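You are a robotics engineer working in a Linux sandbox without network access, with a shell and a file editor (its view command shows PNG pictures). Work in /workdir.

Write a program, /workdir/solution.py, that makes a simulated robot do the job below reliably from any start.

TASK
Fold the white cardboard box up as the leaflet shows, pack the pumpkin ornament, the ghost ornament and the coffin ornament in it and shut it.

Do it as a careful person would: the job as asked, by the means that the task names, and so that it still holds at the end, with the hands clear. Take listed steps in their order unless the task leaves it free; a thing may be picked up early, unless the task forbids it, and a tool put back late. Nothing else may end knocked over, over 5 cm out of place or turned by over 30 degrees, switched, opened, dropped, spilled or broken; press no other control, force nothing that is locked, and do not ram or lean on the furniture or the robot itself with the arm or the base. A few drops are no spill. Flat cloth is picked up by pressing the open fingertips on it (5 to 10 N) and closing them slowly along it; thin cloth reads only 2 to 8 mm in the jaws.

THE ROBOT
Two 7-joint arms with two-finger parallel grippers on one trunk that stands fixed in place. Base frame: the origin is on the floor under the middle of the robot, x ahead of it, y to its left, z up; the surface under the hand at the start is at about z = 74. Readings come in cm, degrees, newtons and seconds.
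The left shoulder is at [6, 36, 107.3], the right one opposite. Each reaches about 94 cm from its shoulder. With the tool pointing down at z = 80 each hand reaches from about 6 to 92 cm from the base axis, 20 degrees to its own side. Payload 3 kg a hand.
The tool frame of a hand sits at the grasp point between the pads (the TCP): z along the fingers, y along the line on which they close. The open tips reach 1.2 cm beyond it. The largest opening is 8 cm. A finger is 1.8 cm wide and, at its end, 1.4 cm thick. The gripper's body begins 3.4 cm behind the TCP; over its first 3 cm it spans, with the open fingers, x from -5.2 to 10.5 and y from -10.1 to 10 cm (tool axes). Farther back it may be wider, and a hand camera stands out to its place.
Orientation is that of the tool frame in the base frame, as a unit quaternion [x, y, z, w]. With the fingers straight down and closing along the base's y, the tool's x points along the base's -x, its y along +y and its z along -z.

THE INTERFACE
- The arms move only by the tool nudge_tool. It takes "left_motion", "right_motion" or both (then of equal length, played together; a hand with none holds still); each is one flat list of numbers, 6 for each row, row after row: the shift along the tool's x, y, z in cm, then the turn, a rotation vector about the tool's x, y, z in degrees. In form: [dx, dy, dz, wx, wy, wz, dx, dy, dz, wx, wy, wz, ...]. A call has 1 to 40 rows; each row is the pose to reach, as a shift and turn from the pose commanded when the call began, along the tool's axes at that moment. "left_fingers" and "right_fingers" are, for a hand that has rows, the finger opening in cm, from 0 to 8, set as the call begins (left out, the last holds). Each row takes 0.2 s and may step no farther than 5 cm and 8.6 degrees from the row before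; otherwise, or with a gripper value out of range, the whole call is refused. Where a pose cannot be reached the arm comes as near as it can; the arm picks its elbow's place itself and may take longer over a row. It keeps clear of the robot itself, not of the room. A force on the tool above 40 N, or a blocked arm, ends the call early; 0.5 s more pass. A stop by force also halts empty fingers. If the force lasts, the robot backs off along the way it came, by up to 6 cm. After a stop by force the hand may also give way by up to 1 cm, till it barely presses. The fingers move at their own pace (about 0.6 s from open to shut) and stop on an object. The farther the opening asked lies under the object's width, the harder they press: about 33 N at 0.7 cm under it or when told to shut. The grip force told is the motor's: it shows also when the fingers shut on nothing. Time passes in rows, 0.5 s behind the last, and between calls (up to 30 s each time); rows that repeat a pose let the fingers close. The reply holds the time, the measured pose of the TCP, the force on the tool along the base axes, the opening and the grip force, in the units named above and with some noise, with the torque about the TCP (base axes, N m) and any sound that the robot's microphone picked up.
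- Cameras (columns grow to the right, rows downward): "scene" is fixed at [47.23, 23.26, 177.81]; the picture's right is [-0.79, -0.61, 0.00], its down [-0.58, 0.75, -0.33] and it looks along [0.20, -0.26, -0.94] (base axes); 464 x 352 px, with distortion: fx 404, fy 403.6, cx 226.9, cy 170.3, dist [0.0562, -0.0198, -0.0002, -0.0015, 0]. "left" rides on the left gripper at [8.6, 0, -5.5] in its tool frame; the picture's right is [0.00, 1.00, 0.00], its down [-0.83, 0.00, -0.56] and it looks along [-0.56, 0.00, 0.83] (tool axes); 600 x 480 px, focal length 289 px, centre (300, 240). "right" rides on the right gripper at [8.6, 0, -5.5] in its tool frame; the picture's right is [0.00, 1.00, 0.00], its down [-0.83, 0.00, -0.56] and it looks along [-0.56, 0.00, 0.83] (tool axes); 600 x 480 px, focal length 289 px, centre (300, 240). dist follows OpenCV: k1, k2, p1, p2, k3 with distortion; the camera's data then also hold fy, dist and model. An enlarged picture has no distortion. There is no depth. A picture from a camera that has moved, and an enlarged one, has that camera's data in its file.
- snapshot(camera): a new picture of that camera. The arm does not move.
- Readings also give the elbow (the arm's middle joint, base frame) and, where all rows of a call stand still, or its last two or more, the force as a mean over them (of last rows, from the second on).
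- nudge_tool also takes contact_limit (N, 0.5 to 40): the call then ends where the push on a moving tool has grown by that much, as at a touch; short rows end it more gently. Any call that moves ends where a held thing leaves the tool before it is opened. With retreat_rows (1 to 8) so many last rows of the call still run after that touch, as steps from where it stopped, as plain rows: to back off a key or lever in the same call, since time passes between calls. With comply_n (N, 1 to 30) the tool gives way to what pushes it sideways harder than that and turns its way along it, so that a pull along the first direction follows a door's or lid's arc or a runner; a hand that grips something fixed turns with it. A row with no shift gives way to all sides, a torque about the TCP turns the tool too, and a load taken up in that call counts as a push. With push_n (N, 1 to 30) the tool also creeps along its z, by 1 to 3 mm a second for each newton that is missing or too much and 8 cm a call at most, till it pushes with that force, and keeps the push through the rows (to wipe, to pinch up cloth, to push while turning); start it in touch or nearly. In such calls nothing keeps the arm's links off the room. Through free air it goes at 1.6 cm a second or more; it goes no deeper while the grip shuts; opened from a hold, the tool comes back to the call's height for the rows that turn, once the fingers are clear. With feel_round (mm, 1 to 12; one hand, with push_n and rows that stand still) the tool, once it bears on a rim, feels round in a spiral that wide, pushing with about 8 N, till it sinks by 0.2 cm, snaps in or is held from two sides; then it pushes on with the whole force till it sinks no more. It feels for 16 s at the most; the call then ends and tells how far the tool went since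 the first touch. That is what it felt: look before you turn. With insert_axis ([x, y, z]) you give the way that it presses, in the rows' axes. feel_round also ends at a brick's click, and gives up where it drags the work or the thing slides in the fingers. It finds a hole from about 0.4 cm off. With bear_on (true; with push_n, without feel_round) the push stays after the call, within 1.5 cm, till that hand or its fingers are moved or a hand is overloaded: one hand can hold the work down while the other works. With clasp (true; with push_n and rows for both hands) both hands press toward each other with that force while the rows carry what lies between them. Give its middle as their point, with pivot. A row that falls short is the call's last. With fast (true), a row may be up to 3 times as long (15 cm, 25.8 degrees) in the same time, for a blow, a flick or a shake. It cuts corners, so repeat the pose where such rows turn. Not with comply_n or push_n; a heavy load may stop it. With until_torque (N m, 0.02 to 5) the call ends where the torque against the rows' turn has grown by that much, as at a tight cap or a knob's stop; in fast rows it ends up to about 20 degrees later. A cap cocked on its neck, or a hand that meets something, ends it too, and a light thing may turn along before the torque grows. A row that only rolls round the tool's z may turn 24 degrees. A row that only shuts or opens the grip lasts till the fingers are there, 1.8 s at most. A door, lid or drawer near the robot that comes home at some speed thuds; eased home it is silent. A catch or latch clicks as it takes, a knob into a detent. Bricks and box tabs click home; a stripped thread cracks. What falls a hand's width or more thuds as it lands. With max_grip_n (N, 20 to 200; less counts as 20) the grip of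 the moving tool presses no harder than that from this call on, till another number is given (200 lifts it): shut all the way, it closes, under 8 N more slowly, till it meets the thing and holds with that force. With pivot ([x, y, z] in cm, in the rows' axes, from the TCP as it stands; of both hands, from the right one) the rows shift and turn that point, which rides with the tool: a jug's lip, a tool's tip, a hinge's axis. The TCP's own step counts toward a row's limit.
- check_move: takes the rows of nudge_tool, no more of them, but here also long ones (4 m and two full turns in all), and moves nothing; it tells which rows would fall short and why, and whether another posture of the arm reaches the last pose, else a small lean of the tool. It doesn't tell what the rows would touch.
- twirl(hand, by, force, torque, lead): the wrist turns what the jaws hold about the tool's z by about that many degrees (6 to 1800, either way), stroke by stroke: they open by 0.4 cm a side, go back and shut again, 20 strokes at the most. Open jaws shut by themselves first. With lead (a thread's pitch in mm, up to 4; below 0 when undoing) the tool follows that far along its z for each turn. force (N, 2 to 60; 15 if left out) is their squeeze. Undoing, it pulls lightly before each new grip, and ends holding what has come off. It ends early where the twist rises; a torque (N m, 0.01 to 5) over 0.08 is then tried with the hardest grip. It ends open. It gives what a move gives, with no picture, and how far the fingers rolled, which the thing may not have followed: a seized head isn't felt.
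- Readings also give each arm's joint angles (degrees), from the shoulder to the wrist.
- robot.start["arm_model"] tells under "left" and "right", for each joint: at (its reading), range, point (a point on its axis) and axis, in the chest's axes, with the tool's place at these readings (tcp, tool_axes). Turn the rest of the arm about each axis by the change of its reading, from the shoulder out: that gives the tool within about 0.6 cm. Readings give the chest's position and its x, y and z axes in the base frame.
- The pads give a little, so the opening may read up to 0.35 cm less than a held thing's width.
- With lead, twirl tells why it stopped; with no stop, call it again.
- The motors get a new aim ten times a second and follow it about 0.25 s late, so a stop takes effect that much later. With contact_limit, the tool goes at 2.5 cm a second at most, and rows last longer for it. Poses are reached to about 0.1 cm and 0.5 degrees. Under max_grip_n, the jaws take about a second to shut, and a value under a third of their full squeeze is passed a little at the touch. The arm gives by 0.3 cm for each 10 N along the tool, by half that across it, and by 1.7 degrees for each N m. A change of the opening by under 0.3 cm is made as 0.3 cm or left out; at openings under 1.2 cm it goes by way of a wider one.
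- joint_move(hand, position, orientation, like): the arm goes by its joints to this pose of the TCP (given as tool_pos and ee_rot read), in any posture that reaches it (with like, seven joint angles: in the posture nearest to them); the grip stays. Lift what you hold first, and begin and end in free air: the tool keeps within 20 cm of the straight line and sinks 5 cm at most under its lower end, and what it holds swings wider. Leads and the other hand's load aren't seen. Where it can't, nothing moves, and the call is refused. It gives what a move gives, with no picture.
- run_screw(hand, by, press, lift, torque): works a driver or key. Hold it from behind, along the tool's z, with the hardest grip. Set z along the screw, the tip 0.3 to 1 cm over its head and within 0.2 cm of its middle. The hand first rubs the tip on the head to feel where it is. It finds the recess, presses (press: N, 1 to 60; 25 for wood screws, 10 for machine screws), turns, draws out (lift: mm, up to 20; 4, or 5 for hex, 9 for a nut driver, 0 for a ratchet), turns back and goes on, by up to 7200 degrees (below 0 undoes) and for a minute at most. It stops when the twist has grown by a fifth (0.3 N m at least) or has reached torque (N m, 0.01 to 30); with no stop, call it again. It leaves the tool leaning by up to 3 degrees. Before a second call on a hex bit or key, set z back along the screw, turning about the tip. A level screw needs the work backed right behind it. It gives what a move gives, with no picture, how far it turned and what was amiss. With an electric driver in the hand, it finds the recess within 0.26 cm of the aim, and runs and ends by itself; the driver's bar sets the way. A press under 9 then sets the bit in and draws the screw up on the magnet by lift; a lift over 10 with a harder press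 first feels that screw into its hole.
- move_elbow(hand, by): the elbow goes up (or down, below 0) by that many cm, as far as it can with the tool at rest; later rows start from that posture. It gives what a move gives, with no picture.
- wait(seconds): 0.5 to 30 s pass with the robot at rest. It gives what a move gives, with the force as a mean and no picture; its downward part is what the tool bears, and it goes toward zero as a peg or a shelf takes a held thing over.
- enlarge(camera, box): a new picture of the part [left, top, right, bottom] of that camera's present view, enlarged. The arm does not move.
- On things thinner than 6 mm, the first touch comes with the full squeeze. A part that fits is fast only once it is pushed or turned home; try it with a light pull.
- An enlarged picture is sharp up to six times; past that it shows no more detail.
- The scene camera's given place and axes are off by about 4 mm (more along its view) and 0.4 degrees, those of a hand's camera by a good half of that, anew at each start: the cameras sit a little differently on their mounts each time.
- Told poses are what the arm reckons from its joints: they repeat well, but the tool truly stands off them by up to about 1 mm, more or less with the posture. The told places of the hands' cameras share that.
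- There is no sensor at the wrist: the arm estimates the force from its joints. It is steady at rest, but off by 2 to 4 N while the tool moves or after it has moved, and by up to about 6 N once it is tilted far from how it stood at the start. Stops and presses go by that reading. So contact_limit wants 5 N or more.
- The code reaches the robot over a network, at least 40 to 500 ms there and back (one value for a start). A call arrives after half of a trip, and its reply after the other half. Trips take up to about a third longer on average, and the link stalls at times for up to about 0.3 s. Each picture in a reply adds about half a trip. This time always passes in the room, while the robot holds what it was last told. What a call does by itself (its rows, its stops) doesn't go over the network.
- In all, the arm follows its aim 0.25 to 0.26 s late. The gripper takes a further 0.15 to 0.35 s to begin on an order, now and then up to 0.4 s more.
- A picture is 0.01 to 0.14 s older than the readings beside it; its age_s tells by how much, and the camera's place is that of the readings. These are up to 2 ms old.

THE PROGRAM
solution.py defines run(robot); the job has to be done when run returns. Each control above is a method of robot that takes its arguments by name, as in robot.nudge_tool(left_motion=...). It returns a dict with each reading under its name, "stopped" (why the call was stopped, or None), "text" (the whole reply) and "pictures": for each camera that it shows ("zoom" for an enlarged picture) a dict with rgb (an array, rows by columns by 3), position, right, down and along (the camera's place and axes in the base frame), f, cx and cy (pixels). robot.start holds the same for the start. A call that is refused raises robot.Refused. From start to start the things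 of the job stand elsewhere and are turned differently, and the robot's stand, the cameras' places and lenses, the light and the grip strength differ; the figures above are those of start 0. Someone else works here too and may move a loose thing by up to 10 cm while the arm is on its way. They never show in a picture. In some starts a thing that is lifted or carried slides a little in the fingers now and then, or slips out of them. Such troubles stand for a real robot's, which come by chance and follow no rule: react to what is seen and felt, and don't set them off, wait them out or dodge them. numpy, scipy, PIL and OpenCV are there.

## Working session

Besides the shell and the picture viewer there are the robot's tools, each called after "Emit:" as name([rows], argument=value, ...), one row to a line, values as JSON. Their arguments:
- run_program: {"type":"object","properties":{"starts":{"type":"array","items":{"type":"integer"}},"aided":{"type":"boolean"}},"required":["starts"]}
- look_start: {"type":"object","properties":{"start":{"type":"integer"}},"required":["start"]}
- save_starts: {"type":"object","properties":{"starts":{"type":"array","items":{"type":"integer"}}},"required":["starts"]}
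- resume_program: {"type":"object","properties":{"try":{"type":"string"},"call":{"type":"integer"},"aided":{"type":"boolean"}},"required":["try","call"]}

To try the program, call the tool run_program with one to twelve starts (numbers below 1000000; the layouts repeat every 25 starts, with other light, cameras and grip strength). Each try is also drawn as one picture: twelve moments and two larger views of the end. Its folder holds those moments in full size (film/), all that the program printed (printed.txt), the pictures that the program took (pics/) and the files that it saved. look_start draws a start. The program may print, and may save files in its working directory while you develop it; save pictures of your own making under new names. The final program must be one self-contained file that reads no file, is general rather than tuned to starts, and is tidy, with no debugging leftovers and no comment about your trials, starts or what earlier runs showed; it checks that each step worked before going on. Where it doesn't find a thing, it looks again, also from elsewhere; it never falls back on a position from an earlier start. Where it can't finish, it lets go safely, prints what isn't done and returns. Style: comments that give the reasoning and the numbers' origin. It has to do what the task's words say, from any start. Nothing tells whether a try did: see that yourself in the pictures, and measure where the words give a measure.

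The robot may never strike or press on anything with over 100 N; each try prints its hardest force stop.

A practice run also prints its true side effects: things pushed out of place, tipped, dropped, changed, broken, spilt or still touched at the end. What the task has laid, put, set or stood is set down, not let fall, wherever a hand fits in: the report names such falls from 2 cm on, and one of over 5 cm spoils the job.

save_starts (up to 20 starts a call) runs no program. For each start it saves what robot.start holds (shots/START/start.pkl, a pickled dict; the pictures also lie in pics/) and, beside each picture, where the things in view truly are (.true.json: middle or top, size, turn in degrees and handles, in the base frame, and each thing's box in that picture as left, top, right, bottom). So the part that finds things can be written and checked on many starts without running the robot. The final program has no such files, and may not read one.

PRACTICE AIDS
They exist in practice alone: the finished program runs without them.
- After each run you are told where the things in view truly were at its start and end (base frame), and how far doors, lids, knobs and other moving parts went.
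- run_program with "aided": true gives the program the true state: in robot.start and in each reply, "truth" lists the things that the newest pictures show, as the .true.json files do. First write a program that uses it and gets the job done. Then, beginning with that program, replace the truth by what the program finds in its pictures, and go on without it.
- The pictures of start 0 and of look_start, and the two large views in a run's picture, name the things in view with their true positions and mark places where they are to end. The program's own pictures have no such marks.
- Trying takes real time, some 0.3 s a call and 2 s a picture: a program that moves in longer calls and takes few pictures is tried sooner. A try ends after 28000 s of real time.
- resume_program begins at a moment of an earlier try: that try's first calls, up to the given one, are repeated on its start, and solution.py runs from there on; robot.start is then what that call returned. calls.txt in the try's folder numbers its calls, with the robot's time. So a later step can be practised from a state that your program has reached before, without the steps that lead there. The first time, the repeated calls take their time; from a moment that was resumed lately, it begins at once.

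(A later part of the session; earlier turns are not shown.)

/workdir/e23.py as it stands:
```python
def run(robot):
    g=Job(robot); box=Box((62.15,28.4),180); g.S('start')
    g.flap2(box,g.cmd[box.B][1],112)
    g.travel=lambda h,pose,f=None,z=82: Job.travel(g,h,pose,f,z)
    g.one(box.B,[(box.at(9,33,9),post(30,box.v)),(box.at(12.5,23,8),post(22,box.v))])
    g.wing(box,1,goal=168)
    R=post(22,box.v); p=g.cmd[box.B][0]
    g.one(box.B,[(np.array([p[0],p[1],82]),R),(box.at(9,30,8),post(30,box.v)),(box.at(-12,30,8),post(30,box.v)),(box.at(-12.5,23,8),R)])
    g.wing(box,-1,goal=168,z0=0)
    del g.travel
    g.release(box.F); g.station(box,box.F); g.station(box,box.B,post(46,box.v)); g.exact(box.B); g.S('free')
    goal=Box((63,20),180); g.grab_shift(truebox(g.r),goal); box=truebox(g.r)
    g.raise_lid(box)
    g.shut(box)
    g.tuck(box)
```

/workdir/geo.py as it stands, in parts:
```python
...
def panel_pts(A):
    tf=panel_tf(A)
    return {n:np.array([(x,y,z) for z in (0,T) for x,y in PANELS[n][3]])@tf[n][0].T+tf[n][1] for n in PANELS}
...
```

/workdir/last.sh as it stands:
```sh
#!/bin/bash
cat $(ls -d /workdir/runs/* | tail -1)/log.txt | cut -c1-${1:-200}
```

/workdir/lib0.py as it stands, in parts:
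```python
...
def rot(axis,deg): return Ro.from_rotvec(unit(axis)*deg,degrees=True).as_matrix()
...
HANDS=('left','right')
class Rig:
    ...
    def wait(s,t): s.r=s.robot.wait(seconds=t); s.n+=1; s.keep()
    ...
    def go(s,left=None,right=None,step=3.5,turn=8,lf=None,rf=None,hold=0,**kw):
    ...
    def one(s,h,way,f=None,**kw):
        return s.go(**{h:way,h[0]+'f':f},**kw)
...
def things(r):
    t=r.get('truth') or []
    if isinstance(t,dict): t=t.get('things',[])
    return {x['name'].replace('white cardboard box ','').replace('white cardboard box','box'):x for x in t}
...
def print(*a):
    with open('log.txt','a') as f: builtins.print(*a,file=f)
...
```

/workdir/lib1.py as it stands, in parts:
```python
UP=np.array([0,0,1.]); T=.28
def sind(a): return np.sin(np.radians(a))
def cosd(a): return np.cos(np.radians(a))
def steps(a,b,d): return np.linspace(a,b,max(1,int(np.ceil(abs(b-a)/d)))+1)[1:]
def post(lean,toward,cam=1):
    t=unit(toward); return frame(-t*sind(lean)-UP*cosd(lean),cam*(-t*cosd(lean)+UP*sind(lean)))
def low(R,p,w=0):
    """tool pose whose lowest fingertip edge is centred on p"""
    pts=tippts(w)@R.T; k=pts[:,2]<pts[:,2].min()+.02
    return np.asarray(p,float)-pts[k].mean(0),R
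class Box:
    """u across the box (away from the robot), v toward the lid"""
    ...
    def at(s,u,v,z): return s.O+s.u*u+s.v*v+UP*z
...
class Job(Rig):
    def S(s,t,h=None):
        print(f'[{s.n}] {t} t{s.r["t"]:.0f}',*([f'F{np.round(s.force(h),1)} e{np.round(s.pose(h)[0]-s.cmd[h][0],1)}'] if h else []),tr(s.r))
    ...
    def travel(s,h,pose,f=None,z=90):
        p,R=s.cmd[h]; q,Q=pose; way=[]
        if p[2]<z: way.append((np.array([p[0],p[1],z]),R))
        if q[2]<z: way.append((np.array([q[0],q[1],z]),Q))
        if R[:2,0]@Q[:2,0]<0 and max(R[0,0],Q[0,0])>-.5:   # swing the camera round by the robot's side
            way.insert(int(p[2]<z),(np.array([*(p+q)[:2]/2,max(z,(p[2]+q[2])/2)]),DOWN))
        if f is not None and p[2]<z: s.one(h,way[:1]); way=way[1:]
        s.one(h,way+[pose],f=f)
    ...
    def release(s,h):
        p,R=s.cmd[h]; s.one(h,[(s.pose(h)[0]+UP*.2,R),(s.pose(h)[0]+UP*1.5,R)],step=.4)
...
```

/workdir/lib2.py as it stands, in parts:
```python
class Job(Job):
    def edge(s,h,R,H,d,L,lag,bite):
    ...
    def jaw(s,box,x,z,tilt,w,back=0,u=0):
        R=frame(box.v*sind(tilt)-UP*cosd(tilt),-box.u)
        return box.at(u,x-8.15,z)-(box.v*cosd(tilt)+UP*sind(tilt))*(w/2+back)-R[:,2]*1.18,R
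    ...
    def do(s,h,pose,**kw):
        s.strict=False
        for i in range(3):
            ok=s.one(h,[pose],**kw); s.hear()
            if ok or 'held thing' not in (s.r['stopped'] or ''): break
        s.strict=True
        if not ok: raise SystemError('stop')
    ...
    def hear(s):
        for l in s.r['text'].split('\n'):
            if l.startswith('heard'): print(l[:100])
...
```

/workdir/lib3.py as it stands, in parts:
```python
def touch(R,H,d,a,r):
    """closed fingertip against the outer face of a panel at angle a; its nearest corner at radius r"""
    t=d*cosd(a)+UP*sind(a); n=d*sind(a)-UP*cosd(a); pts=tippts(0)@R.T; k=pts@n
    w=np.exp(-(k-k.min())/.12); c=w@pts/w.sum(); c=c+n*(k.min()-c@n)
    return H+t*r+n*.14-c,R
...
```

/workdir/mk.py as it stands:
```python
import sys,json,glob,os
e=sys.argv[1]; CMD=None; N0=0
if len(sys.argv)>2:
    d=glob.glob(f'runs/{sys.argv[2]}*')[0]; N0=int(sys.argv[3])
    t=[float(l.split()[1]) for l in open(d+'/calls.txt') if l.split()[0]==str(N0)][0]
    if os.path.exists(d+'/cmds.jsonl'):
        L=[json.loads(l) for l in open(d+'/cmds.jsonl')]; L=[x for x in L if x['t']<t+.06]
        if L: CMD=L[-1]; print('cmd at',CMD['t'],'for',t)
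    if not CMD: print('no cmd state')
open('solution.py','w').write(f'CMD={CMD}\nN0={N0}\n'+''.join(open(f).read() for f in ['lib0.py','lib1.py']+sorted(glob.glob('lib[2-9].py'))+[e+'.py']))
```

Emit:
resume_program(try="038_start0", call=148, aided=true)

```text
start 0: the program ran to its end; ended at 584 s after 79 calls; force stops 0; side effects: none; picture: runs/045_start0/film.png
truly, at the start (base frame, cm): white cardboard box middle [75.0, 21.7, 74.1], turned 157.0 degrees; pumpkin ornament middle [61.0, -20.6, 75.8], turned -94.0 degrees; white cardboard box inside top [74.9, 21.5, 74.3], turned 157.0 degrees; ghost ornament middle [69.5, -21.1, 75.8], turned -94.0 degrees; coffin ornament middle [78.3, -21.7, 75.8], turned -94.0 degrees; white cardboard box right back ear middle [61.5, 16.0, 74.1], turned to 0.0 degrees (shut 90.0, open 0.0); white cardboard box right side middle [65.7, 25.7, 74.1], turned to -0.0 degrees (shut 90.0, open 0.0); white cardboard box right lid wing middle [58.3, 6.0, 74.1], turned to 0.0 degrees (shut 90.0, open 0.0); white cardboard box lid flap middle [63.0, -6.2, 74.1], turned to 0.0 degrees (shut 90.0, open 0.0); ornament board middle [69.5, -21.1, 74.4], turned -94.0 degrees; white cardboard box right front ear middle [70.0, 35.6, 74.1], turned to -0.0 degrees (shut 90.0, open 0.0); white cardboard box back wall middle [70.8, 11.9, 74.1], turned to -0.0 degrees (shut 90.0, open 0.0); white cardboard box lid middle [66.8, 2.7, 74.1], turned to 0.0 degrees (shut 90.0, open 0.0); white cardboard box front wall middle [79.2, 31.4, 74.1], turned to -0.0 degrees (shut 90.0, open 0.0); pumpkin lid middle [78.6, -36.5, 77.7], turned -90.0 degrees; white cardboard box wall top middle [80.3, 34.0, 74.1], turned to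 -0.0 degrees (shut 90.0, open 0.0)
truly, at the end (base frame, cm): white cardboard box middle [63.3, 20.2, 74.2], turned -178.0 degrees; pumpkin ornament middle [61.0, -20.6, 75.8], turned -94.0 degrees; white cardboard box inside top [63.3, 20.1, 74.3], turned -178.0 degrees; ghost ornament middle [69.5, -21.1, 75.8], turned -94.0 degrees; coffin ornament middle [78.3, -21.7, 75.8], turned -94.0 degrees; white cardboard box wall top middle [63.1, 28.1, 79.1], turned to 81.4 degrees (shut 90.0, open 0.0); white cardboard box right back ear middle [58.6, 12.3, 76.7], turned to 90.5 degrees (shut 90.0, open 0.0); white cardboard box left back ear middle [68.5, 12.5, 76.7], turned to 88.7 degrees (shut 90.0, open 0.0); white cardboard box inner wall middle [63.1, 27.7, 76.7], turned to 97.6 degrees (shut 90.0, open 0.0); white cardboard box front wall middle [63.1, 28.4, 76.6], turned to 89.5 degrees (shut 90.0, open 0.0); white cardboard box back wall middle [63.6, 9.6, 74.2], turned to -0.0 degrees (shut 90.0, open 0.0); white cardboard box right front ear middle [58.3, 27.9, 76.7], turned to 89.6 degrees (shut 90.0, open 0.0); white cardboard box left front ear middle [67.8, 28.2, 76.7], turned to 89.6 degrees (shut 90.0, open 0.0); white cardboard box right side middle [55.6, 20.0, 76.6], turned to 88.8 degrees (shut 90.0, open 0.0); white cardboard box left side middle [71.0, 20.5, 76.6], turned to 88.8 degrees (shut 90.0, open 0.0); white cardboard box lid middle [64.0, -0.5, 74.1], turned to 0.0 degrees (shut 90.0, open 0.0)
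truly, parts that move: white cardboard box right back ear turns from 90 (shut) to 0 (open) degrees: 0 at the start, 0 to 91.4 on the way, 90.5 at the end; white cardboard box right side turns from 90 (shut) to 0 (open) degrees: -0 at the start, -0 to 92 on the way, 88.8 at the end; white cardboard box right lid wing turns from 90 (shut) to 0 (open) degrees: 0 at the start, 0 to 0.3 on the way, 0.3 at the end; white cardboard box lid flap turns from 90 (shut) to 0 (open) degrees: 0 at the start, 0 to 112.3 on the way, 61 at the end; white cardboard box right front ear turns from 90 (shut) to 0 (open) degrees: -0 at the start, -0 to 91.4 on the way, 89.6 at the end; white cardboard box back wall turns from 90 (shut) to 0 (open) degrees: -0 at the start, -0.1 to -0 on the way, -0 at the end; white cardboard box lid turns from 90 (shut) to 0 (open) degrees: 0 at the start, 0 to 0.1 on the way, 0 at the end; white cardboard box front wall turns from 90 (shut) to 0 (open) degrees: -0 at the start, -0 to 90.6 on the way, 89.5 at the end
```

```bash
cd /workdir && ./last.sh 220
```

```text
[148] start t374 box[62.1,28.4,74.2]y-180t0 rbe=91 lbe=89 RS=89 LS=89 flap=17 IW=98
[151] flap t382 F[-0.1 -2.5 -1. ] e[ 0. -0.  0.] flap=49
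[152] bent t386 F[-1.4 -3.3  0.9] e[ 0.  -0.   0.1] flap=112
[154] rest t392 F[-0.7 -2.1 -1.2] e[ 0. -0.  0.] flap=63
[158] pushed z74.05 bite0.45 lag0.35 t400 F[ 8.5  0.8 -0.9] e[ 0.3 -0.1  0.2] lw=2 top=82
[159] lifted t403 F[ 7.6 -0.4  0.6] e[ 0.3 -0.1  0.2] box[62.2,28.4,74.2]y180t0 lw=44
[160] off t405 F[-1.  -0.6 -0.5] e[-0.  -0.1  0.1] lw=18
[162] bent t415 F[-2.7 -2.2  4.9] e[0.  0.  0.3] lw=159
[163] held t420 F[-2.5 -2.1  4.4] e[-0.   0.   0.3] lw=160
[164] rest t423 F[-2.  -0.5  0.5] e[ 0.  -0.   0.1] lw=94
[168] pushed z73.99 bite0.45 lag1.10 t433 F[-25.5  -7.2   9. ] e[-1.1 -0.  -0. ] 
[169] lifted t436 F[-1.1 -0.4  0.1] e[ 0.  0. -0.] 
[170] off t439 F[-1.1 -0.9 -1.5] e[ 0. -0. -0.] 
[172] bent t448 F[0.5 0.4 0.6] e[0. 0. 0.] 
[173] held t453 F[0.5 0.5 0.8] e[0. 0. 0.] 
[174] rest t456 F[-1.3 -0.4  0.9] e[-0.   0.1  0.1] 
[179] free t466 rfe=90 lfe=90 FW=90
[186] shifted t481 box[63.0,20.0,74.2]y180t0
[192] bear d0.38 F14 off[-0.06  0.16  0.1 ] t493 F[-1.   1.1 12. ] e[0.2 0.1 0.5] box[63.0,19.9,74.2]y180t0
[195] pinched t499 F[-1.3 -0.8  0.4] e[-0. -0.  0.] box[63.1,20.0,74.1]y-180t0 flap=61
[196] raised t505 F[0.4 1.8 1.1] e[ 0.  0. -0.] box[63.1,19.9,74.1]y-180t0
[199] let go t510 F[-0.4 -1.  -0.3] e[-0. -0.  0.] 
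[203] up t526 F[-1.  -0.9  0.2] e[-0. -0. -0.] 
[204] lid (90, 40, 6, 35) t529 F[-1.4 -0.8  1.5] e[ 0.  -0.   0.1] 
[205] lid (90, 50, 3, 30) t530 F[-0.9 -0.8  0.1] e[ 0. -0.  0.] 
[206] lid (90, 58, 1.5, 28) t532 F[-0.5 -2.   0.6] e[ 0. -0. -0.] 
[212] bear d3.27 F1 off[-0.19 -0.18 -2.69] t543 F[-0.5 -0.2  0.9] e[ 0. -0. -0.] 
[214] F off t546 box[63.0,19.9,74.2]y-180t0
[216] tuck (64, 80) t550 F[-1.  -1.3  2. ] e[0.  0.  0.1] 
[217] tuck (68, 104) t553 F[-1.1 -1.4 -1.8] e[0. 0. 0.] 
[218] tuck (73, 104) t555 F[-1.6 -1.5 -0.9] e[ 0. -0. -0.] 
[219] tuck (77.5, 100) t557 F[-2.5 -1.9  5.3] e[0.  0.  0.3] box[63.1,19.9,74.2]y-180t0
[220] in t560 box[63.3,20.2,74.2]y-178t0
[222] down t565 F[-1.3 -1.1  1.3] e[0. 0. 0.] 
[223] home t568 F[ 0.6 -1.8  1. ] e[0. 0. 0.] 
[224] B off t570 
[225] F off t572 
[227] end t584 
```

```bash
cd /workdir
python3 - <<'EOF'
s=open('e23.py').read()
a=s.index('    g.flap2'); b=s.index('    R=post(22')
s=s[:a]+"    g.travel=lambda h,pose,f=None,z=82: Job.travel(g,h,pose,f,z)\n"+s[b:]
s=s.replace('z0=0','z0=.09')
open('e24.py','w').write(s)
EOF
python3 mk.py e24 045_start0 164
```

```text
cmd at 423.4 for 423.4
```

Emit:
resume_program(try="045_start0", call=164, aided=true)

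```text
start 0: the program ran to its end; ended at 581 s after 62 calls; force stops 0; side effects: order box lid is still touched; picture: runs/046_start0/film.png
truly, at the start (base frame, cm): white cardboard box middle [75.0, 21.7, 74.1], turned 157.0 degrees; pumpkin ornament middle [61.0, -20.6, 75.8], turned -94.0 degrees; white cardboard box inside top [74.9, 21.5, 74.3], turned 157.0 degrees; ghost ornament middle [69.5, -21.1, 75.8], turned -94.0 degrees; coffin ornament middle [78.3, -21.7, 75.8], turned -94.0 degrees; white cardboard box right back ear middle [61.5, 16.0, 74.1], turned to 0.0 degrees (shut 90.0, open 0.0); white cardboard box right side middle [65.7, 25.7, 74.1], turned to -0.0 degrees (shut 90.0, open 0.0); white cardboard box right lid wing middle [58.3, 6.0, 74.1], turned to 0.0 degrees (shut 90.0, open 0.0); white cardboard box lid flap middle [63.0, -6.2, 74.1], turned to 0.0 degrees (shut 90.0, open 0.0); ornament board middle [69.5, -21.1, 74.4], turned -94.0 degrees; white cardboard box right front ear middle [70.0, 35.6, 74.1], turned to -0.0 degrees (shut 90.0, open 0.0); white cardboard box back wall middle [70.8, 11.9, 74.1], turned to -0.0 degrees (shut 90.0, open 0.0); white cardboard box lid middle [66.8, 2.7, 74.1], turned to 0.0 degrees (shut 90.0, open 0.0); white cardboard box front wall middle [79.2, 31.4, 74.1], turned to -0.0 degrees (shut 90.0, open 0.0); pumpkin lid middle [78.6, -36.5, 77.7], turned -90.0 degrees; white cardboard box wall top middle [80.3, 34.0, 74.1], turned to -0.0 degrees (shut 90.0, open 0.0)
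truly, at the end (base frame, cm): white cardboard box middle [63.1, 21.4, 74.2], turned 180.0 degrees; pumpkin ornament middle [61.0, -20.6, 75.8], turned -94.0 degrees; white cardboard box inside top [63.1, 21.2, 74.3], turned 180.0 degrees; ghost ornament middle [69.5, -21.1, 75.8], turned -94.0 degrees; coffin ornament middle [78.3, -21.7, 75.8], turned -94.0 degrees; white cardboard box lid middle [63.1, 12.1, 85.7], turned to 47.1 degrees (shut 90.0, open 0.0); white cardboard box lid flap middle [63.1, 15.7, 93.3], turned to 72.1 degrees (shut 90.0, open 0.0); white cardboard box left lid wing middle [70.2, 14.0, 85.6], turned to 93.5 degrees (shut 90.0, open 0.0); white cardboard box right lid wing middle [55.8, 14.0, 85.6], turned to 88.9 degrees (shut 90.0, open 0.0); white cardboard box back wall middle [63.1, 11.8, 76.2], turned to 55.5 degrees (shut 90.0, open 0.0); white cardboard box right side middle [55.4, 21.4, 76.6], turned to 88.9 degrees (shut 90.0, open 0.0); white cardboard box left side middle [70.8, 21.4, 76.6], turned to 88.9 degrees (shut 90.0, open 0.0); folded orange t-shirt middle [70.6, 54.5, 77.1], turned -89.0 degrees; ornament board middle [69.5, -21.1, 74.4], turned -94.0 degrees; box leaflet middle [105.7, 10.9, 87.3], turned -87.0 degrees; orange t-shirt middle [97.3, 47.6, 77.2], its own corners (two of the hem, then the upper outer ends) [[105.2, 48.0, 74.1], [98.0, 47.2, 74.1], [92.4, 57.4, 74.1], [102.8, 39.9, 74.1]], the middle of its top edge [88.9, 49.8, 74.5], 20% lying open
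truly, parts that move: white cardboard box right back ear turns from 90 (shut) to 0 (open) degrees: 0 at the start, 0 to 0 on the way, 0 at the end; white cardboard box right side turns from 90 (shut) to 0 (open) degrees: -0 at the start, -0 to 88.9 on the way, 88.9 at the end; white cardboard box right lid wing turns from 90 (shut) to 0 (open) degrees: 0 at the start, 0 to 159 on the way, 88.9 at the end; white cardboard box lid flap turns from 90 (shut) to 0 (open) degrees: 0 at the start, 0 to 128.7 on the way, 72.1 at the end; white cardboard box right front ear turns from 90 (shut) to 0 (open) degrees: -0 at the start, -0 to -0 on the way, -0 at the end; white cardboard box back wall turns from 90 (shut) to 0 (open) degrees: -0 at the start, -0 to 90.5 on the way, 55.5 at the end; white cardboard box lid turns from 90 (shut) to 0 (open) degrees: 0 at the start, -0.4 to 78.5 on the way, 47.1 at the end; white cardboard box front wall turns from 90 (shut) to 0 (open) degrees: -0 at the start, -0 to 90.5 on the way, 89.5 at the end
```

```bash
cd /workdir && ./last.sh 220
```

```text
[164] start t423 box[62.2,28.4,74.2]y180t0 RS=89 LS=89 lw=94 flap=63 FW=90 top=82 IW=98
[168] pushed z74.08 bite0.45 lag0.34 t433 F[-7.9 -1.8  1.4] e[-0.3  0.  -0. ] 
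[169] lifted t437 F[-10.1  -2.7   1.6] e[-0.4  0.  -0.1] rw=40
[170] off t439 F[-0.9 -0.5 -1.1] e[-0.  0. -0.] rw=15
[172] bent t448 F[1.6 0.8 5.5] e[0.2 0.1 0.4] rw=158
[173] held t453 F[1.5 0.9 5.1] e[0.2 0.1 0.4] 
[174] rest t456 F[-1.6 -0.6  0.8] e[-0. -0.  0.] rw=93
[179] free t466 box[62.2,28.5,74.2]y180t0
[186] shifted t481 box[63.0,20.0,74.2]y-180t0
[192] bear d0.41 F14 off[-0.05  0.2   0.08] t493 F[ 0.9  1.3 12.4] e[0.2 0.2 0.5] box[63.0,20.0,74.1]y-180t0
[195] pinched t499 F[ 2.7 -0.7  0.8] e[ 0. -0.  0.] box[63.0,19.9,74.1]y-180t0 rw=88 flap=62
[196] raised t505 F[-0.5 -0.9  0.5] e[ 0.  -0.1  0. ] box[63.0,20.0,74.2]y180t0 rw=89 BW=63 lid=3
[199] let go t510 F[-0.4 -1.4 -0.1] e[-0.  -0.   0.1] box[63.1,20.0,74.1]y-180t0 BW=23 FW=90 lid=-0
[203] up t526 F[-0.5 -1.4  0.6] e[ 0. -0.  0.] box[63.1,20.0,74.2]y-180t0 flap=63 BW=90 lid=19
[204] lid (90, 40, 6, 35) t529 F[-0.9 -1.8  3.2] e[ 0.  -0.1  0.1] box[63.1,20.0,74.1]y-180t0 lid=39
[205] lid (90, 50, 3, 30) t531 F[-1.  -1.1  4.2] e[ 0.  -0.1  0.2] lid=46
[206] lid (90, 58, 1.5, 28) t532 F[-0.4 -2.4  6.3] e[ 0.  -0.   0.3] lid=50
[211] bear d0.96 F17 off[ 0.03 -0.21  0.04] t540 F[-0.4 -1.  17.3] e[ 0.3 -0.   1. ] BW=87 lid=65
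[213] F off t542 FW=90
[215] tuck (64, 80) t547 F[ 0.8 -0.5  1.9] e[-0.   0.   0.1] lid=72
[216] tuck (68, 104) t550 F[-0.9  3.1  1.4] e[0.  0.2 0.1] flap=85 BW=86 lid=78
[217] tuck (73, 104) t552 F[0.7 0.7 0.4] e[-0.   0.   0.1] flap=64 BW=87 lid=66
[218] tuck (77.5, 100) t554 F[-3.  -3.   9.6] e[-0.  -0.1  0.4] 
[219] in t557 
[221] down t562 F[ 0.  -0.2  2.3] e[-0.1  0.   0. ] box[63.1,20.1,74.1]y-180t0 flap=116 BW=86
[222] home t565 F[1.7 0.6 1. ] e[-0.  0.  0.] flap=108
[223] B off t567 box[63.1,19.9,74.1]y-180t0 flap=89 BW=83
[224] F off t569 box[63.1,20.0,74.1]y-180t0 flap=72 BW=76 lid=58
[226] end t581 box[63.1,21.4,74.2]y180t0 BW=56 lid=47
```

```bash
cd /workdir
cat > e25.py <<'EOF'
def run(robot):
    s=Job(robot); box=Box((63.1,20.0),180); s.S('start'); h=box.F
    def Q(ph,ps,r=2.0,lean=30):
        E=box.at(0,8.4+15.22*cosd(ph),5.05+15.22*sind(ph))
        return touch(post(lean,-box.v),E,box.v,ph+ps,r)
    def A():
        t=things(s.r); return [round(t[k]['now'],1) if k in t else None for k in ('back wall','lid','lid flap')]
    p,R=Q(152,62); s.one(h,[(p-box.v*5+UP*2,R),(p-box.v*1+UP*1,R)],f=0,step=1.5)
    K=[(152,62),(154,72),(155,85),(156,100),(158,104),(161,104),(164,102),(166,100),(167,100)]
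    for a,b in zip(K,K[1:]):
        s.one(h,[Q(*(np.array(a)+(np.array(b)-a)*t)) for t in steps(0,1,.25)],hold=2); s.S(f'tuck {b} {A()}',h)
    p,R=s.cmd[h]; s.one(h,[(p-box.v*1.2+UP*.1,R),(p-box.v*2+UP*4,R)],step=.3); s.S(f'in {A()}')
    R=post(35,-box.v); s.one(h,[low(R,box.at(0,-5.5,10))]); s.one(h,[low(R,box.at(0,-5.7,5.4))],step=.4,hold=2); s.S('down',h)
    s.one(h,[low(R,box.at(0,-5.7,4.6))],step=.2,hold=10); s.S('home',h); s.hear()
    s.release(box.B); s.S('B off'); s.release(h); s.S('F off')
    s.go(**{k:[(s.cmd[k][0]+UP*8,s.cmd[k][1])] for k in HANDS}); s.wait(10); s.S(f'end {A()}'); s.wait(30); s.S(f'end {A()}')
EOF
python3 mk.py e25 046_start0 213
```

```text
cmd at 542.4 for 542.4
```

Emit:
resume_program(try="046_start0", call=213, aided=true)

```text
start 0: the program ran to its end; ended at 618 s after 18 calls; force stops 0; side effects: order box lid is still touched; picture: runs/047_start0/film.png
truly, at the start (base frame, cm): white cardboard box middle [75.0, 21.7, 74.1], turned 157.0 degrees; pumpkin ornament middle [61.0, -20.6, 75.8], turned -94.0 degrees; white cardboard box inside top [74.9, 21.5, 74.3], turned 157.0 degrees; ghost ornament middle [69.5, -21.1, 75.8], turned -94.0 degrees; coffin ornament middle [78.3, -21.7, 75.8], turned -94.0 degrees; white cardboard box right back ear middle [61.5, 16.0, 74.1], turned to 0.0 degrees (shut 90.0, open 0.0); white cardboard box right side middle [65.7, 25.7, 74.1], turned to -0.0 degrees (shut 90.0, open 0.0); white cardboard box right lid wing middle [58.3, 6.0, 74.1], turned to 0.0 degrees (shut 90.0, open 0.0); white cardboard box lid flap middle [63.0, -6.2, 74.1], turned to 0.0 degrees (shut 90.0, open 0.0); ornament board middle [69.5, -21.1, 74.4], turned -94.0 degrees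; white cardboard box right front ear middle [70.0, 35.6, 74.1], turned to -0.0 degrees (shut 90.0, open 0.0); white cardboard box back wall middle [70.8, 11.9, 74.1], turned to -0.0 degrees (shut 90.0, open 0.0); white cardboard box lid middle [66.8, 2.7, 74.1], turned to 0.0 degrees (shut 90.0, open 0.0); white cardboard box front wall middle [79.2, 31.4, 74.1], turned to -0.0 degrees (shut 90.0, open 0.0); pumpkin lid middle [78.6, -36.5, 77.7], turned -90.0 degrees; white cardboard box wall top middle [80.3, 34.0, 74.1], turned to -0.0 degrees (shut 90.0, open 0.0)
truly, at the end (base frame, cm): white cardboard box middle [63.1, 21.5, 74.2], turned -180.0 degrees; pumpkin ornament middle [61.0, -20.6, 75.8], turned -94.0 degrees; white cardboard box inside top [63.1, 21.3, 74.3], turned -180.0 degrees; ghost ornament middle [69.5, -21.1, 75.8], turned -94.0 degrees; coffin ornament middle [78.3, -21.7, 75.8], turned -94.0 degrees; white cardboard box lid middle [63.1, 12.2, 85.8], turned to 43.8 degrees (shut 90.0, open 0.0); white cardboard box lid flap middle [63.1, 15.7, 93.5], turned to 71.8 degrees (shut 90.0, open 0.0); white cardboard box left lid wing middle [70.2, 14.1, 85.7], turned to 93.7 degrees (shut 90.0, open 0.0); white cardboard box right lid wing middle [55.9, 14.1, 85.7], turned to 88.9 degrees (shut 90.0, open 0.0); white cardboard box back wall middle [63.1, 12.0, 76.2], turned to 57.4 degrees (shut 90.0, open 0.0); white cardboard box right side middle [55.4, 21.5, 76.6], turned to 88.8 degrees (shut 90.0, open 0.0); white cardboard box left side middle [70.8, 21.5, 76.6], turned to 88.8 degrees (shut 90.0, open 0.0); folded orange t-shirt middle [70.6, 54.5, 77.1], turned -89.0 degrees; ornament board middle [69.5, -21.1, 74.4], turned -94.0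 degrees; box leaflet middle [105.7, 10.9, 87.3], turned -87.0 degrees; orange t-shirt middle [97.3, 47.6, 77.2], its own corners (two of the hem, then the upper outer ends) [[105.2, 48.0, 74.1], [98.0, 47.2, 74.1], [92.4, 57.4, 74.1], [102.8, 39.9, 74.1]], the middle of its top edge [88.9, 49.8, 74.5], 20% lying open
truly, parts that move: white cardboard box right back ear turns from 90 (shut) to 0 (open) degrees: 0 at the start, 0 to 0 on the way, 0 at the end; white cardboard box right side turns from 90 (shut) to 0 (open) degrees: -0 at the start, -0 to 88.9 on the way, 88.8 at the end; white cardboard box right lid wing turns from 90 (shut) to 0 (open) degrees: 0 at the start, 0 to 159 on the way, 88.9 at the end; white cardboard box lid flap turns from 90 (shut) to 0 (open) degrees: 0 at the start, 0 to 128.3 on the way, 71.8 at the end; white cardboard box right front ear turns from 90 (shut) to 0 (open) degrees: -0 at the start, -0 to -0 on the way, -0 at the end; white cardboard box back wall turns from 90 (shut) to 0 (open) degrees: -0 at the start, -0 to 90.5 on the way, 57.4 at the end; white cardboard box lid turns from 90 (shut) to 0 (open) degrees: 0 at the start, -0.4 to 70 on the way, 43.8 at the end; white cardboard box front wall turns from 90 (shut) to 0 (open) degrees: -0 at the start, -0 to 90.5 on the way, 89.5 at the end
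```

```bash
cd /workdir && ./last.sh 220
```

```text
[213] start t542 box[63.1,20.0,74.1]y-180t0 RS=89 LS=89 rw=89 lw=94 flap=63 BW=87 FW=90 lid=65 top=82 IW=97
[215] tuck (154, 72) [86.6, 68.1, 70.5] t546 F[0.9 0.9 0.9] e[-0.  0.  0.] flap=70 lid=68
[216] tuck (155, 85) [85.8, 70.0, 81.4] t548 F[-0.5  0.8  1.1] e[-0.   0.   0.1] flap=81 BW=86 lid=70
[217] tuck (156, 100) [85.4, 67.4, 97.5] t550 F[-1.3  0.5  1.5] e[-0.   0.1  0.1] flap=98 lid=67
[218] tuck (158, 104) [85.7, 67.0, 100.9] t552 F[0.5 1.9 1.8] e[-0.   0.1  0.1] flap=101
[219] tuck (161, 104) [85.9, 65.8, 96.3] t554 F[-0.2  0.7  1.1] e[-0.  0. -0.] flap=96 lid=66
[220] tuck (164, 102) [86.1, 66.2, 84.9] t555 F[ 0.  -1.4  0.9] e[-0.1  0.   0. ] flap=85
[221] tuck (166, 100) [86.1, 66.1, 74.1] t557 F[-0.1 -1.1  1.6] e[-0.1  0.   0. ] box[63.1,20.1,74.1]y-180t0 flap=74
[222] tuck (167, 100) [86.2, 66.0, 66.4] t559 F[ 0.2 -2.8  0.8] e[-0.  0.  0.] flap=66
[223] in [86.2, 66.0, 63.8] t563 flap=64
[225] down t568 F[ 0.3 -0.2  1.3] e[-0.   0.1 -0. ] flap=114
[226] home t571 F[-0.5  0.4  0.5] e[-0.1  0.1  0.1] flap=108
[227] B off t574 box[63.1,20.4,74.2]y-180t0 flap=72 BW=80 lid=57
[228] F off t575 box[63.1,20.5,74.1]y-180t0 BW=75 lid=53
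[230] end [57.4, 43.8, 71.8] t587 box[63.1,21.5,74.2]y-180t0 BW=57 lid=44
[231] end [57.4, 43.8, 71.8] t618 
```

```bash
cd /workdir
cat > e25.py <<'EOF'
def run(robot):
    s=Job(robot); box=Box((63.1,20.0),180); s.S('start'); h=box.F
    e=lambda a: np.array([cosd(a),sind(a)]); H=np.array([8.45,5.05])
    def Q(ph,ps=103):
        a=H+13.2*e(ph)+.14*e(ph-90); b=H+15.22*e(ph)+2*e(ph+ps)+.14*e(ph+ps-90); d=a-b
        return a[0]+8.15,a[1],np.degrees(np.arctan2(d[1],d[0])),np.hypot(*d)
    def A():
        t=things(s.r); return [round(t[k]['now'],1) if k in t else None for k in ('back wall','lid','lid flap')]
    w=Q(160)[3]; print(Q(152),Q(167))
    p,R=s.jaw(box,*Q(153)); s.one(h,[(p-box.v*9+UP*4,s.cmd[h][1])]); s.one(h,[(p-box.v*9+UP*4,R),(p-R[:,2]*3,R)],f=w)
    s.one(h,[(p,R)],step=.4,hold=1); s.S(f'die {A()}',h)
    for a,b in ((153,160),(160,164),(164,167)):
        s.one(h,[s.jaw(box,*Q(x)) for x in steps(a,b,1)],hold=1); s.S(f'tuck {b} {A()}',h)
    x,z,t,w=Q(167); s.do(h,s.jaw(box,x,z,t-8,5.5),f=5.5,step=.5,hold=2); s.S(f'open {A()}',h)
    s.one(h,[s.jaw(box,3.3,5.6,15,5.5)],step=.3,turn=2,hold=1); s.S(f'down {A()}',h)
    s.one(h,[s.jaw(box,3.3,4.5,15,5.5)],step=.2,hold=10); s.S(f'home {A()}',h); s.hear()
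    s.release(box.B); s.S(f'B off {A()}'); s.release(h); s.S(f'F off {A()}')
    s.go(**{k:[(s.cmd[k][0]+UP*8,s.cmd[k][1])] for k in HANDS}); s.wait(10); s.S(f'end {A()}'); s.wait(30); s.S(f'end {A()}')
EOF
python3 mk.py e25 046_start0 213
```

```text
cmd at 542.4 for 542.4
```

Emit:
resume_program(try="046_start0", call=213, aided=true)

```text
start 0: the program ran to its end; ended at 609 s after 14 calls; force stops 0; side effects: none; picture: runs/048_start0/film.png
truly, at the start (base frame, cm): white cardboard box middle [75.0, 21.7, 74.1], turned 157.0 degrees; pumpkin ornament middle [61.0, -20.6, 75.8], turned -94.0 degrees; white cardboard box inside top [74.9, 21.5, 74.3], turned 157.0 degrees; ghost ornament middle [69.5, -21.1, 75.8], turned -94.0 degrees; coffin ornament middle [78.3, -21.7, 75.8], turned -94.0 degrees; white cardboard box right back ear middle [61.5, 16.0, 74.1], turned to 0.0 degrees (shut 90.0, open 0.0); white cardboard box right side middle [65.7, 25.7, 74.1], turned to -0.0 degrees (shut 90.0, open 0.0); white cardboard box right lid wing middle [58.3, 6.0, 74.1], turned to 0.0 degrees (shut 90.0, open 0.0); white cardboard box lid flap middle [63.0, -6.2, 74.1], turned to 0.0 degrees (shut 90.0, open 0.0); ornament board middle [69.5, -21.1, 74.4], turned -94.0 degrees; white cardboard box right front ear middle [70.0, 35.6, 74.1], turned to -0.0 degrees (shut 90.0, open 0.0); white cardboard box back wall middle [70.8, 11.9, 74.1], turned to -0.0 degrees (shut 90.0, open 0.0); white cardboard box lid middle [66.8, 2.7, 74.1], turned to 0.0 degrees (shut 90.0, open 0.0); white cardboard box front wall middle [79.2, 31.4, 74.1], turned to -0.0 degrees (shut 90.0, open 0.0); pumpkin lid middle [78.6, -36.5, 77.7], turned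 -90.0 degrees; white cardboard box wall top middle [80.3, 34.0, 74.1], turned to -0.0 degrees (shut 90.0, open 0.0)
truly, at the end (base frame, cm): pumpkin ornament middle [61.0, -20.6, 75.8], turned -94.0 degrees; ghost ornament middle [69.5, -21.1, 75.8], turned -94.0 degrees; coffin ornament middle [78.3, -21.7, 75.8], turned -94.0 degrees; white cardboard box wall top middle [63.1, 27.9, 79.1], turned to 82.1 degrees (shut 90.0, open 0.0); white cardboard box inner wall middle [63.1, 27.5, 76.7], turned to 97.0 degrees (shut 90.0, open 0.0); white cardboard box lid flap middle [63.1, 27.0, 76.4], turned to 84.9 degrees (shut 90.0, open 0.0); white cardboard box lid middle [63.1, 19.3, 78.7], turned to 94.9 degrees (shut 90.0, open 0.0); white cardboard box back wall middle [63.1, 11.7, 76.6], turned to 87.6 degrees (shut 90.0, open 0.0); white cardboard box left lid wing middle [70.2, 19.6, 76.8], turned to 92.4 degrees (shut 90.0, open 0.0); white cardboard box right lid wing middle [55.9, 19.5, 76.8], turned to 89.0 degrees (shut 90.0, open 0.0); white cardboard box right side middle [55.4, 20.0, 76.6], turned to 89.7 degrees (shut 90.0, open 0.0); white cardboard box left side middle [70.8, 20.0, 76.6], turned to 89.7 degrees (shut 90.0, open 0.0); folded orange t-shirt middle [70.6, 54.5, 77.1], turned -89.0 degrees; folded orange t-shirt middle [71.6, 54.9, 75.0], turned -91.0 degrees; ornament board middle [69.5, -21.1, 74.4], turned -94.0 degrees; orange t-shirt middle [97.3, 47.6, 77.2], its own corners (two of the hem, then the upper outer ends) [[105.2, 48.0, 74.1], [98.0, 47.2, 74.1], [92.4, 57.4, 74.1], [102.8, 39.9, 74.1]], the middle of its top edge [88.9, 49.8, 74.5], 20% lying open
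truly, parts that move: white cardboard box right back ear turns from 90 (shut) to 0 (open) degrees: 0 at the start, 0 to 0 on the way, 0 at the end; white cardboard box right side turns from 90 (shut) to 0 (open) degrees: -0 at the start, -0 to 89.7 on the way, 89.7 at the end; white cardboard box right lid wing turns from 90 (shut) to 0 (open) degrees: 0 at the start, 0 to 89 on the way, 89 at the end; white cardboard box lid flap turns from 90 (shut) to 0 (open) degrees: 0 at the start, 0 to 101 on the way, 84.9 at the end; white cardboard box right front ear turns from 90 (shut) to 0 (open) degrees: -0 at the start, -0 to -0 on the way, -0 at the end; white cardboard box back wall turns from 90 (shut) to 0 (open) degrees: -0 at the start, -0 to 87.6 on the way, 87.6 at the end; white cardboard box lid turns from 90 (shut) to 0 (open) degrees: 0 at the start, 0 to 94.9 on the way, 94.9 at the end; white cardboard box front wall turns from 90 (shut) to 0 (open) degrees: -0 at the start, -0 to -0 on the way, -0 at the end
```

```bash
cd /workdir && ./last.sh 220
```

```text
[213] start t542 box[63.1,20.0,74.1]y-180t0 RS=89 rw=89 lw=94 flap=63 BW=87 lid=65 top=82
(np.float64(5.010817793052189), np.float64(11.370637291774006), np.float64(23.170495256487122), np.float64(2.721684130672425)) (np.float64(3.769808292443037), np.float64(8.155765726408955), np.float64(38.17049525648716),
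[216] die [85.1, 69.9, 97.8] t550 F[-1.3  2.9  1.8] e[-0.   0.1  0.1] flap=98 BW=85 lid=70
[217] tuck 160 [85.6, 76.3, 101.0] t552 F[1.4 2.6 2.1] e[0.  0.1 0.1] flap=101 lid=76
[218] tuck 164 [86.1, 80.1, 100.8] t553 F[-0.6  2.3  1.3] e[0.  0.1 0.1] box[63.1,20.0,74.2]y-180t0 lw=93 BW=86 lid=80
[219] tuck 167 [86.5, 82.8, 99.5] t555 F[-0.3  0.6  0.5] e[0.  0.2 0.1] box[63.1,20.0,74.2]y-180t1 flap=100 lid=83
[220] open [86.3, 81.3, 91.8] t556 F[ 1.5 -2.7  1.3] e[ 0.  -0.   0.1] box[63.1,20.0,74.1]y-180t0 flap=92 lid=81
[221] down [87.3, 90.7, 88.6] t559 F[ 1.3 -2.4  0.8] e[-0.1  0.   0.1] flap=89 BW=87 lid=91
[222] home [87.6, 94.9, 84.8] t563 F[ 0.9 -2.5  2.6] e[-0.1  0.   0.1] flap=85 lid=95
[223] B off [87.6, 94.9, 84.9] t565 
[224] F off [87.6, 94.9, 84.9] t566 box[63.1,20.0,74.2]y-180t0
[226] end [87.6, 94.9, 84.9] t578 
[227] end [87.6, 94.9, 84.9] t609 
```

```bash
cd /workdir
cp e25.py e25_ok.py; python3 - <<'EOF'
import json,glob,pickle,numpy as np
from geo import *
names=set()
for s in range(25):
    T={}
    for f in glob.glob(f'shots/{s}/**/*.true.json',recursive=True):
        d=json.load(open(f)); d=d['things'] if isinstance(d,dict) else d
        for t in d: T[t['name']]=t
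    names|=set(T)
    b=T['white cardboard box']; c=b['centre']; R=rot([0,0,1],b['yaw'])
    P=np.vstack(list(panel_pts({}).values()))@R.T+c
    bd=T.get('ornament board'); 
    st=pickle.load(open(f'shots/{s}/start.pkl','rb'))
    o=[(n[:4],*[round(v) for v in t['centre'][:2]]) for n,t in T.items() if not n.startswith('white') and 'ornament' not in n]
    print(s,[round(v,1) for v in c],round(b['yaw']),b['size'] if s<2 or b['size']!=sz else '','x%.0f..%.0f y%.0f..%.0f'%(P[:,0].min(),P[:,0].max(),P[:,1].min(),P[:,1].max()),'bd',bd and ([round(v) for v in bd['centre'][:2]],round(bd['yaw'])),*o); sz=b['size']
print([n for n in names if not n.startswith('white')])
print([k for k in st if k not in ('pictures',)])
EOF
```

```text
0 [75.0, 21.7, 74.1] 157 [15.3, 16.3, 0.3] x54..91 y-10..41 bd ([70, -21], -94) ('pump', 79, -36)
1 [73.7, 24.5, 74.1] 161 [15.3, 16.3, 0.3] x55..89 y-8..44 bd ([69, -21], -72)
2 [69.1, 23.2, 74.1] -180  x57..82 y-9..42 bd ([67, -20], -107) ('pump', 79, -36) ('plyw', 86, -36) ('hopp', 88, -36) ('hopp', 93, -36)
3 [72.1, 22.9, 74.1] 167  x55..87 y-10..42 bd ([67, -20], -101) ('pump', 79, -36) ('plyw', 86, -36)
4 [71.7, 18.3, 74.1] 173  x57..85 y-15..37 bd ([69, -20], -80) ('pump', 79, -36)
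5 [69.8, 8.2, 74.1] -169  x55..86 y-25..28 bd ([67, -31], -103)
6 [69.9, 18.0, 74.1] -175  x57..83 y-15..37 bd ([70, -20], -95) ('pump', 79, -36)
7 [67.4, 16.0, 74.1] -173  x54..82 y-17..35 bd ([69, -21], -88) ('pump', 79, -36)
8 [66.5, 21.2, 74.1] 166  x49..81 y-12..41 bd ([66, -21], -79)
9 [70.4, 23.5, 74.1] 171  x55..84 y-9..43 bd ([73, -22], -87) ('pump', 79, -36) ('plyw', 86, -36) ('hopp', 93, -36) ('hopp', 88, -36)
10 [74.2, 13.9, 74.1] 156  x53..90 y-18..34 bd ([73, -23], -95) ('pump', 79, -36) ('plyw', 86, -36) ('hopp', 88, -36)
11 [67.1, 22.7, 74.1] 174  x53..81 y-10..42 bd ([67, -20], -88)
12 [73.1, 16.3, 74.1] 151  x51..90 y-15..36 bd ([71, -23], -99) ('pump', 79, -36)
13 [71.7, 7.2, 74.1] 1  x59..84 y-11..40 bd ([69, -18], -83) ('pump', 79, -36)
14 [65.5, 20.1, 74.1] 170  x50..80 y-13..40 bd ([72, -20], -84) ('pump', 79, -36)
15 [65.0, 12.5, 74.1] 157  x44..81 y-19..32 bd None
16 [68.6, 11.3, 74.1] 147  x45..86 y-19..31 bd ([73, -23], 97)
17 [64.8, 13.8, 74.1] -149  x48..88 y-17..33 bd ([70, -31], 77) ('pump', 79, -46)
18 [62.2, 15.0, 74.1] 180  x50..75 y-17..33 bd ([67, -28], -82) ('pump', 79, -42) ('plyw', 86, -42)
19 [69.5, 10.4, 74.1] 146  x46..87 y-20..30 bd ([64, -28], -79) ('pump', 79, -42)
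20 [68.1, 6.0, 74.1] 43  x42..86 y-12..33 bd ([70, -21], 91) ('pump', 79, -36)
21 [62.7, 15.2, 74.1] 159  x43..78 y-17..35 bd ([66, -25], -72)
22 [71.0, 11.6, 74.1] 18  x52..86 y-8..44 bd ([72, -21], -68) ('pump', 79, -36) ('plyw', 86, -36)
23 [70.9, 19.7, 74.1] -174  x57..85 y-13..39 bd ([68, -20], -104)
24 [65.1, 20.4, 74.1] 164  x47..80 y-12..40 bd ([67, -25], -91)
['hopper tube', 'pumpkin ornament', 'plywood bat', 'coffin ornament', 'ghost ornament', 'pumpkin lid', 'hopper parts board', 'ornament board']
['stopped', 'text', 't', 'left_tool_pos', 'left_ee_rot', 'left_force', 'left_torque', 'left_grip_width', 'left_grasp_force', 'left_joint angles', 'left_elbow', 'right_tool_pos', 'right_ee_rot', 'right_force', 'right_torque', 'right_grip_width', 'right_grasp_force', 'right_joint angles', 'right_elbow', 'chest position', 'chest axes', 'arm_model']
```

```bash
cd /workdir && cat o3.py ortho.py mont.py && python3 o3.py && ls -la v
```

```text
from ortho import *
ims=[]
for i in range(25):
    p=loadpic(f'shots/{i}/pics/000_scene.png'); im=ortho(p,[0,0,74],[0,-1,0],[1,0,0],(-62,40),(48,92),3,0)
    for y in (44,50,-12): cv2.line(im,((62-y)*3,0),((62-y)*3,200),(255,255,0),1)
    cv2.line(im,(0,(92-62)*3),(400,(92-62)*3),(0,255,255),1)
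    cv2.putText(im,str(i),(2,12),0,.45,(255,255,255),1); ims.append(im)
ims+=[ims[0]*0]*3
save(np.vstack([np.hstack(ims[i:i+4]) for i in range(0,28,4)]))
from lib0 import *
import cv2
def ortho(pic,O,ex,ey,xr,yr,ppc,grid=1):
    xs=np.arange(xr[0],xr[1],1/ppc); ys=np.arange(yr[1],yr[0],-1/ppc)
    X,Y=np.meshgrid(xs,ys); P=np.asarray(O)+X[...,None]*np.asarray(ex)+Y[...,None]*np.asarray(ey)
    u=project(pic,P).astype(np.float32)-0.5
    im=cv2.remap(pic['rgb'],u[...,0],u[...,1],cv2.INTER_CUBIC)
    if grid:
        ov=im.copy()
        for x in np.arange(np.ceil(xr[0]),xr[1],grid):
            c=int(round((x-xr[0])*ppc)); cv2.line(ov,(c,0),(c,im.shape[0]),(255,0,0) if round(x)%5==0 else (0,120,255),1)
        for y in np.arange(np.ceil(yr[0]),yr[1],grid):
            c=int(round((yr[1]-y)*ppc)); cv2.line(ov,(0,c),(im.shape[1],c),(255,0,0) if round(y)%5==0 else (0,120,255),1)
        im=cv2.addWeighted(im,.7,ov,.3,0)
        for x in np.arange(np.ceil(xr[0]),xr[1],grid):
            if ppc>35 or round(x)%5==0: cv2.putText(im,str(int(x)),(int((x-xr[0])*ppc)+2,12),0,.4,(255,255,0),1)
        for y in np.arange(np.ceil(yr[0]),yr[1],grid):
            if ppc>35 or round(y)%5==0: cv2.putText(im,str(int(y)),(2,int((yr[1]-y)*ppc)-2),0,.4,(255,255,0),1)
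    return im
def save(im,f='v/a.png'): cv2.imwrite(f,im[...,::-1])
import sys
from PIL import Image
def mont(files,cols,out='v/a.png',scale=1.0,rot=0):
    ims=[Image.open(f).convert('RGB').rotate(rot,expand=True) for f in files]
    W=int(max(i.size[0] for i in ims)*scale);H=int(max(i.size[1] for i in ims)*scale)
    rows=(len(ims)+cols-1)//cols
    o=Image.new('RGB',(W*cols,H*rows))
    for i,m in enumerate(ims):
        o.paste(m.resize((int(m.size[0]*scale),int(m.size[1]*scale)),Image.LANCZOS),((i%cols)*W,(i//cols)*H))
    o.save(out)
if __name__=='__main__':
    mont(sys.argv[3:],int(sys.argv[1]),scale=float(sys.argv[2]))
total 3712
drwxr-xr-x 2 agent agent    4096 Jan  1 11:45 .
drwxr-xr-x 7 agent agent    4096 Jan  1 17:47 ..
-rw-r--r-- 1 agent agent 1707001 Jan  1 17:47 a.png
-rw-r--r-- 1 agent agent 2082409 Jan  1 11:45 b.png
```

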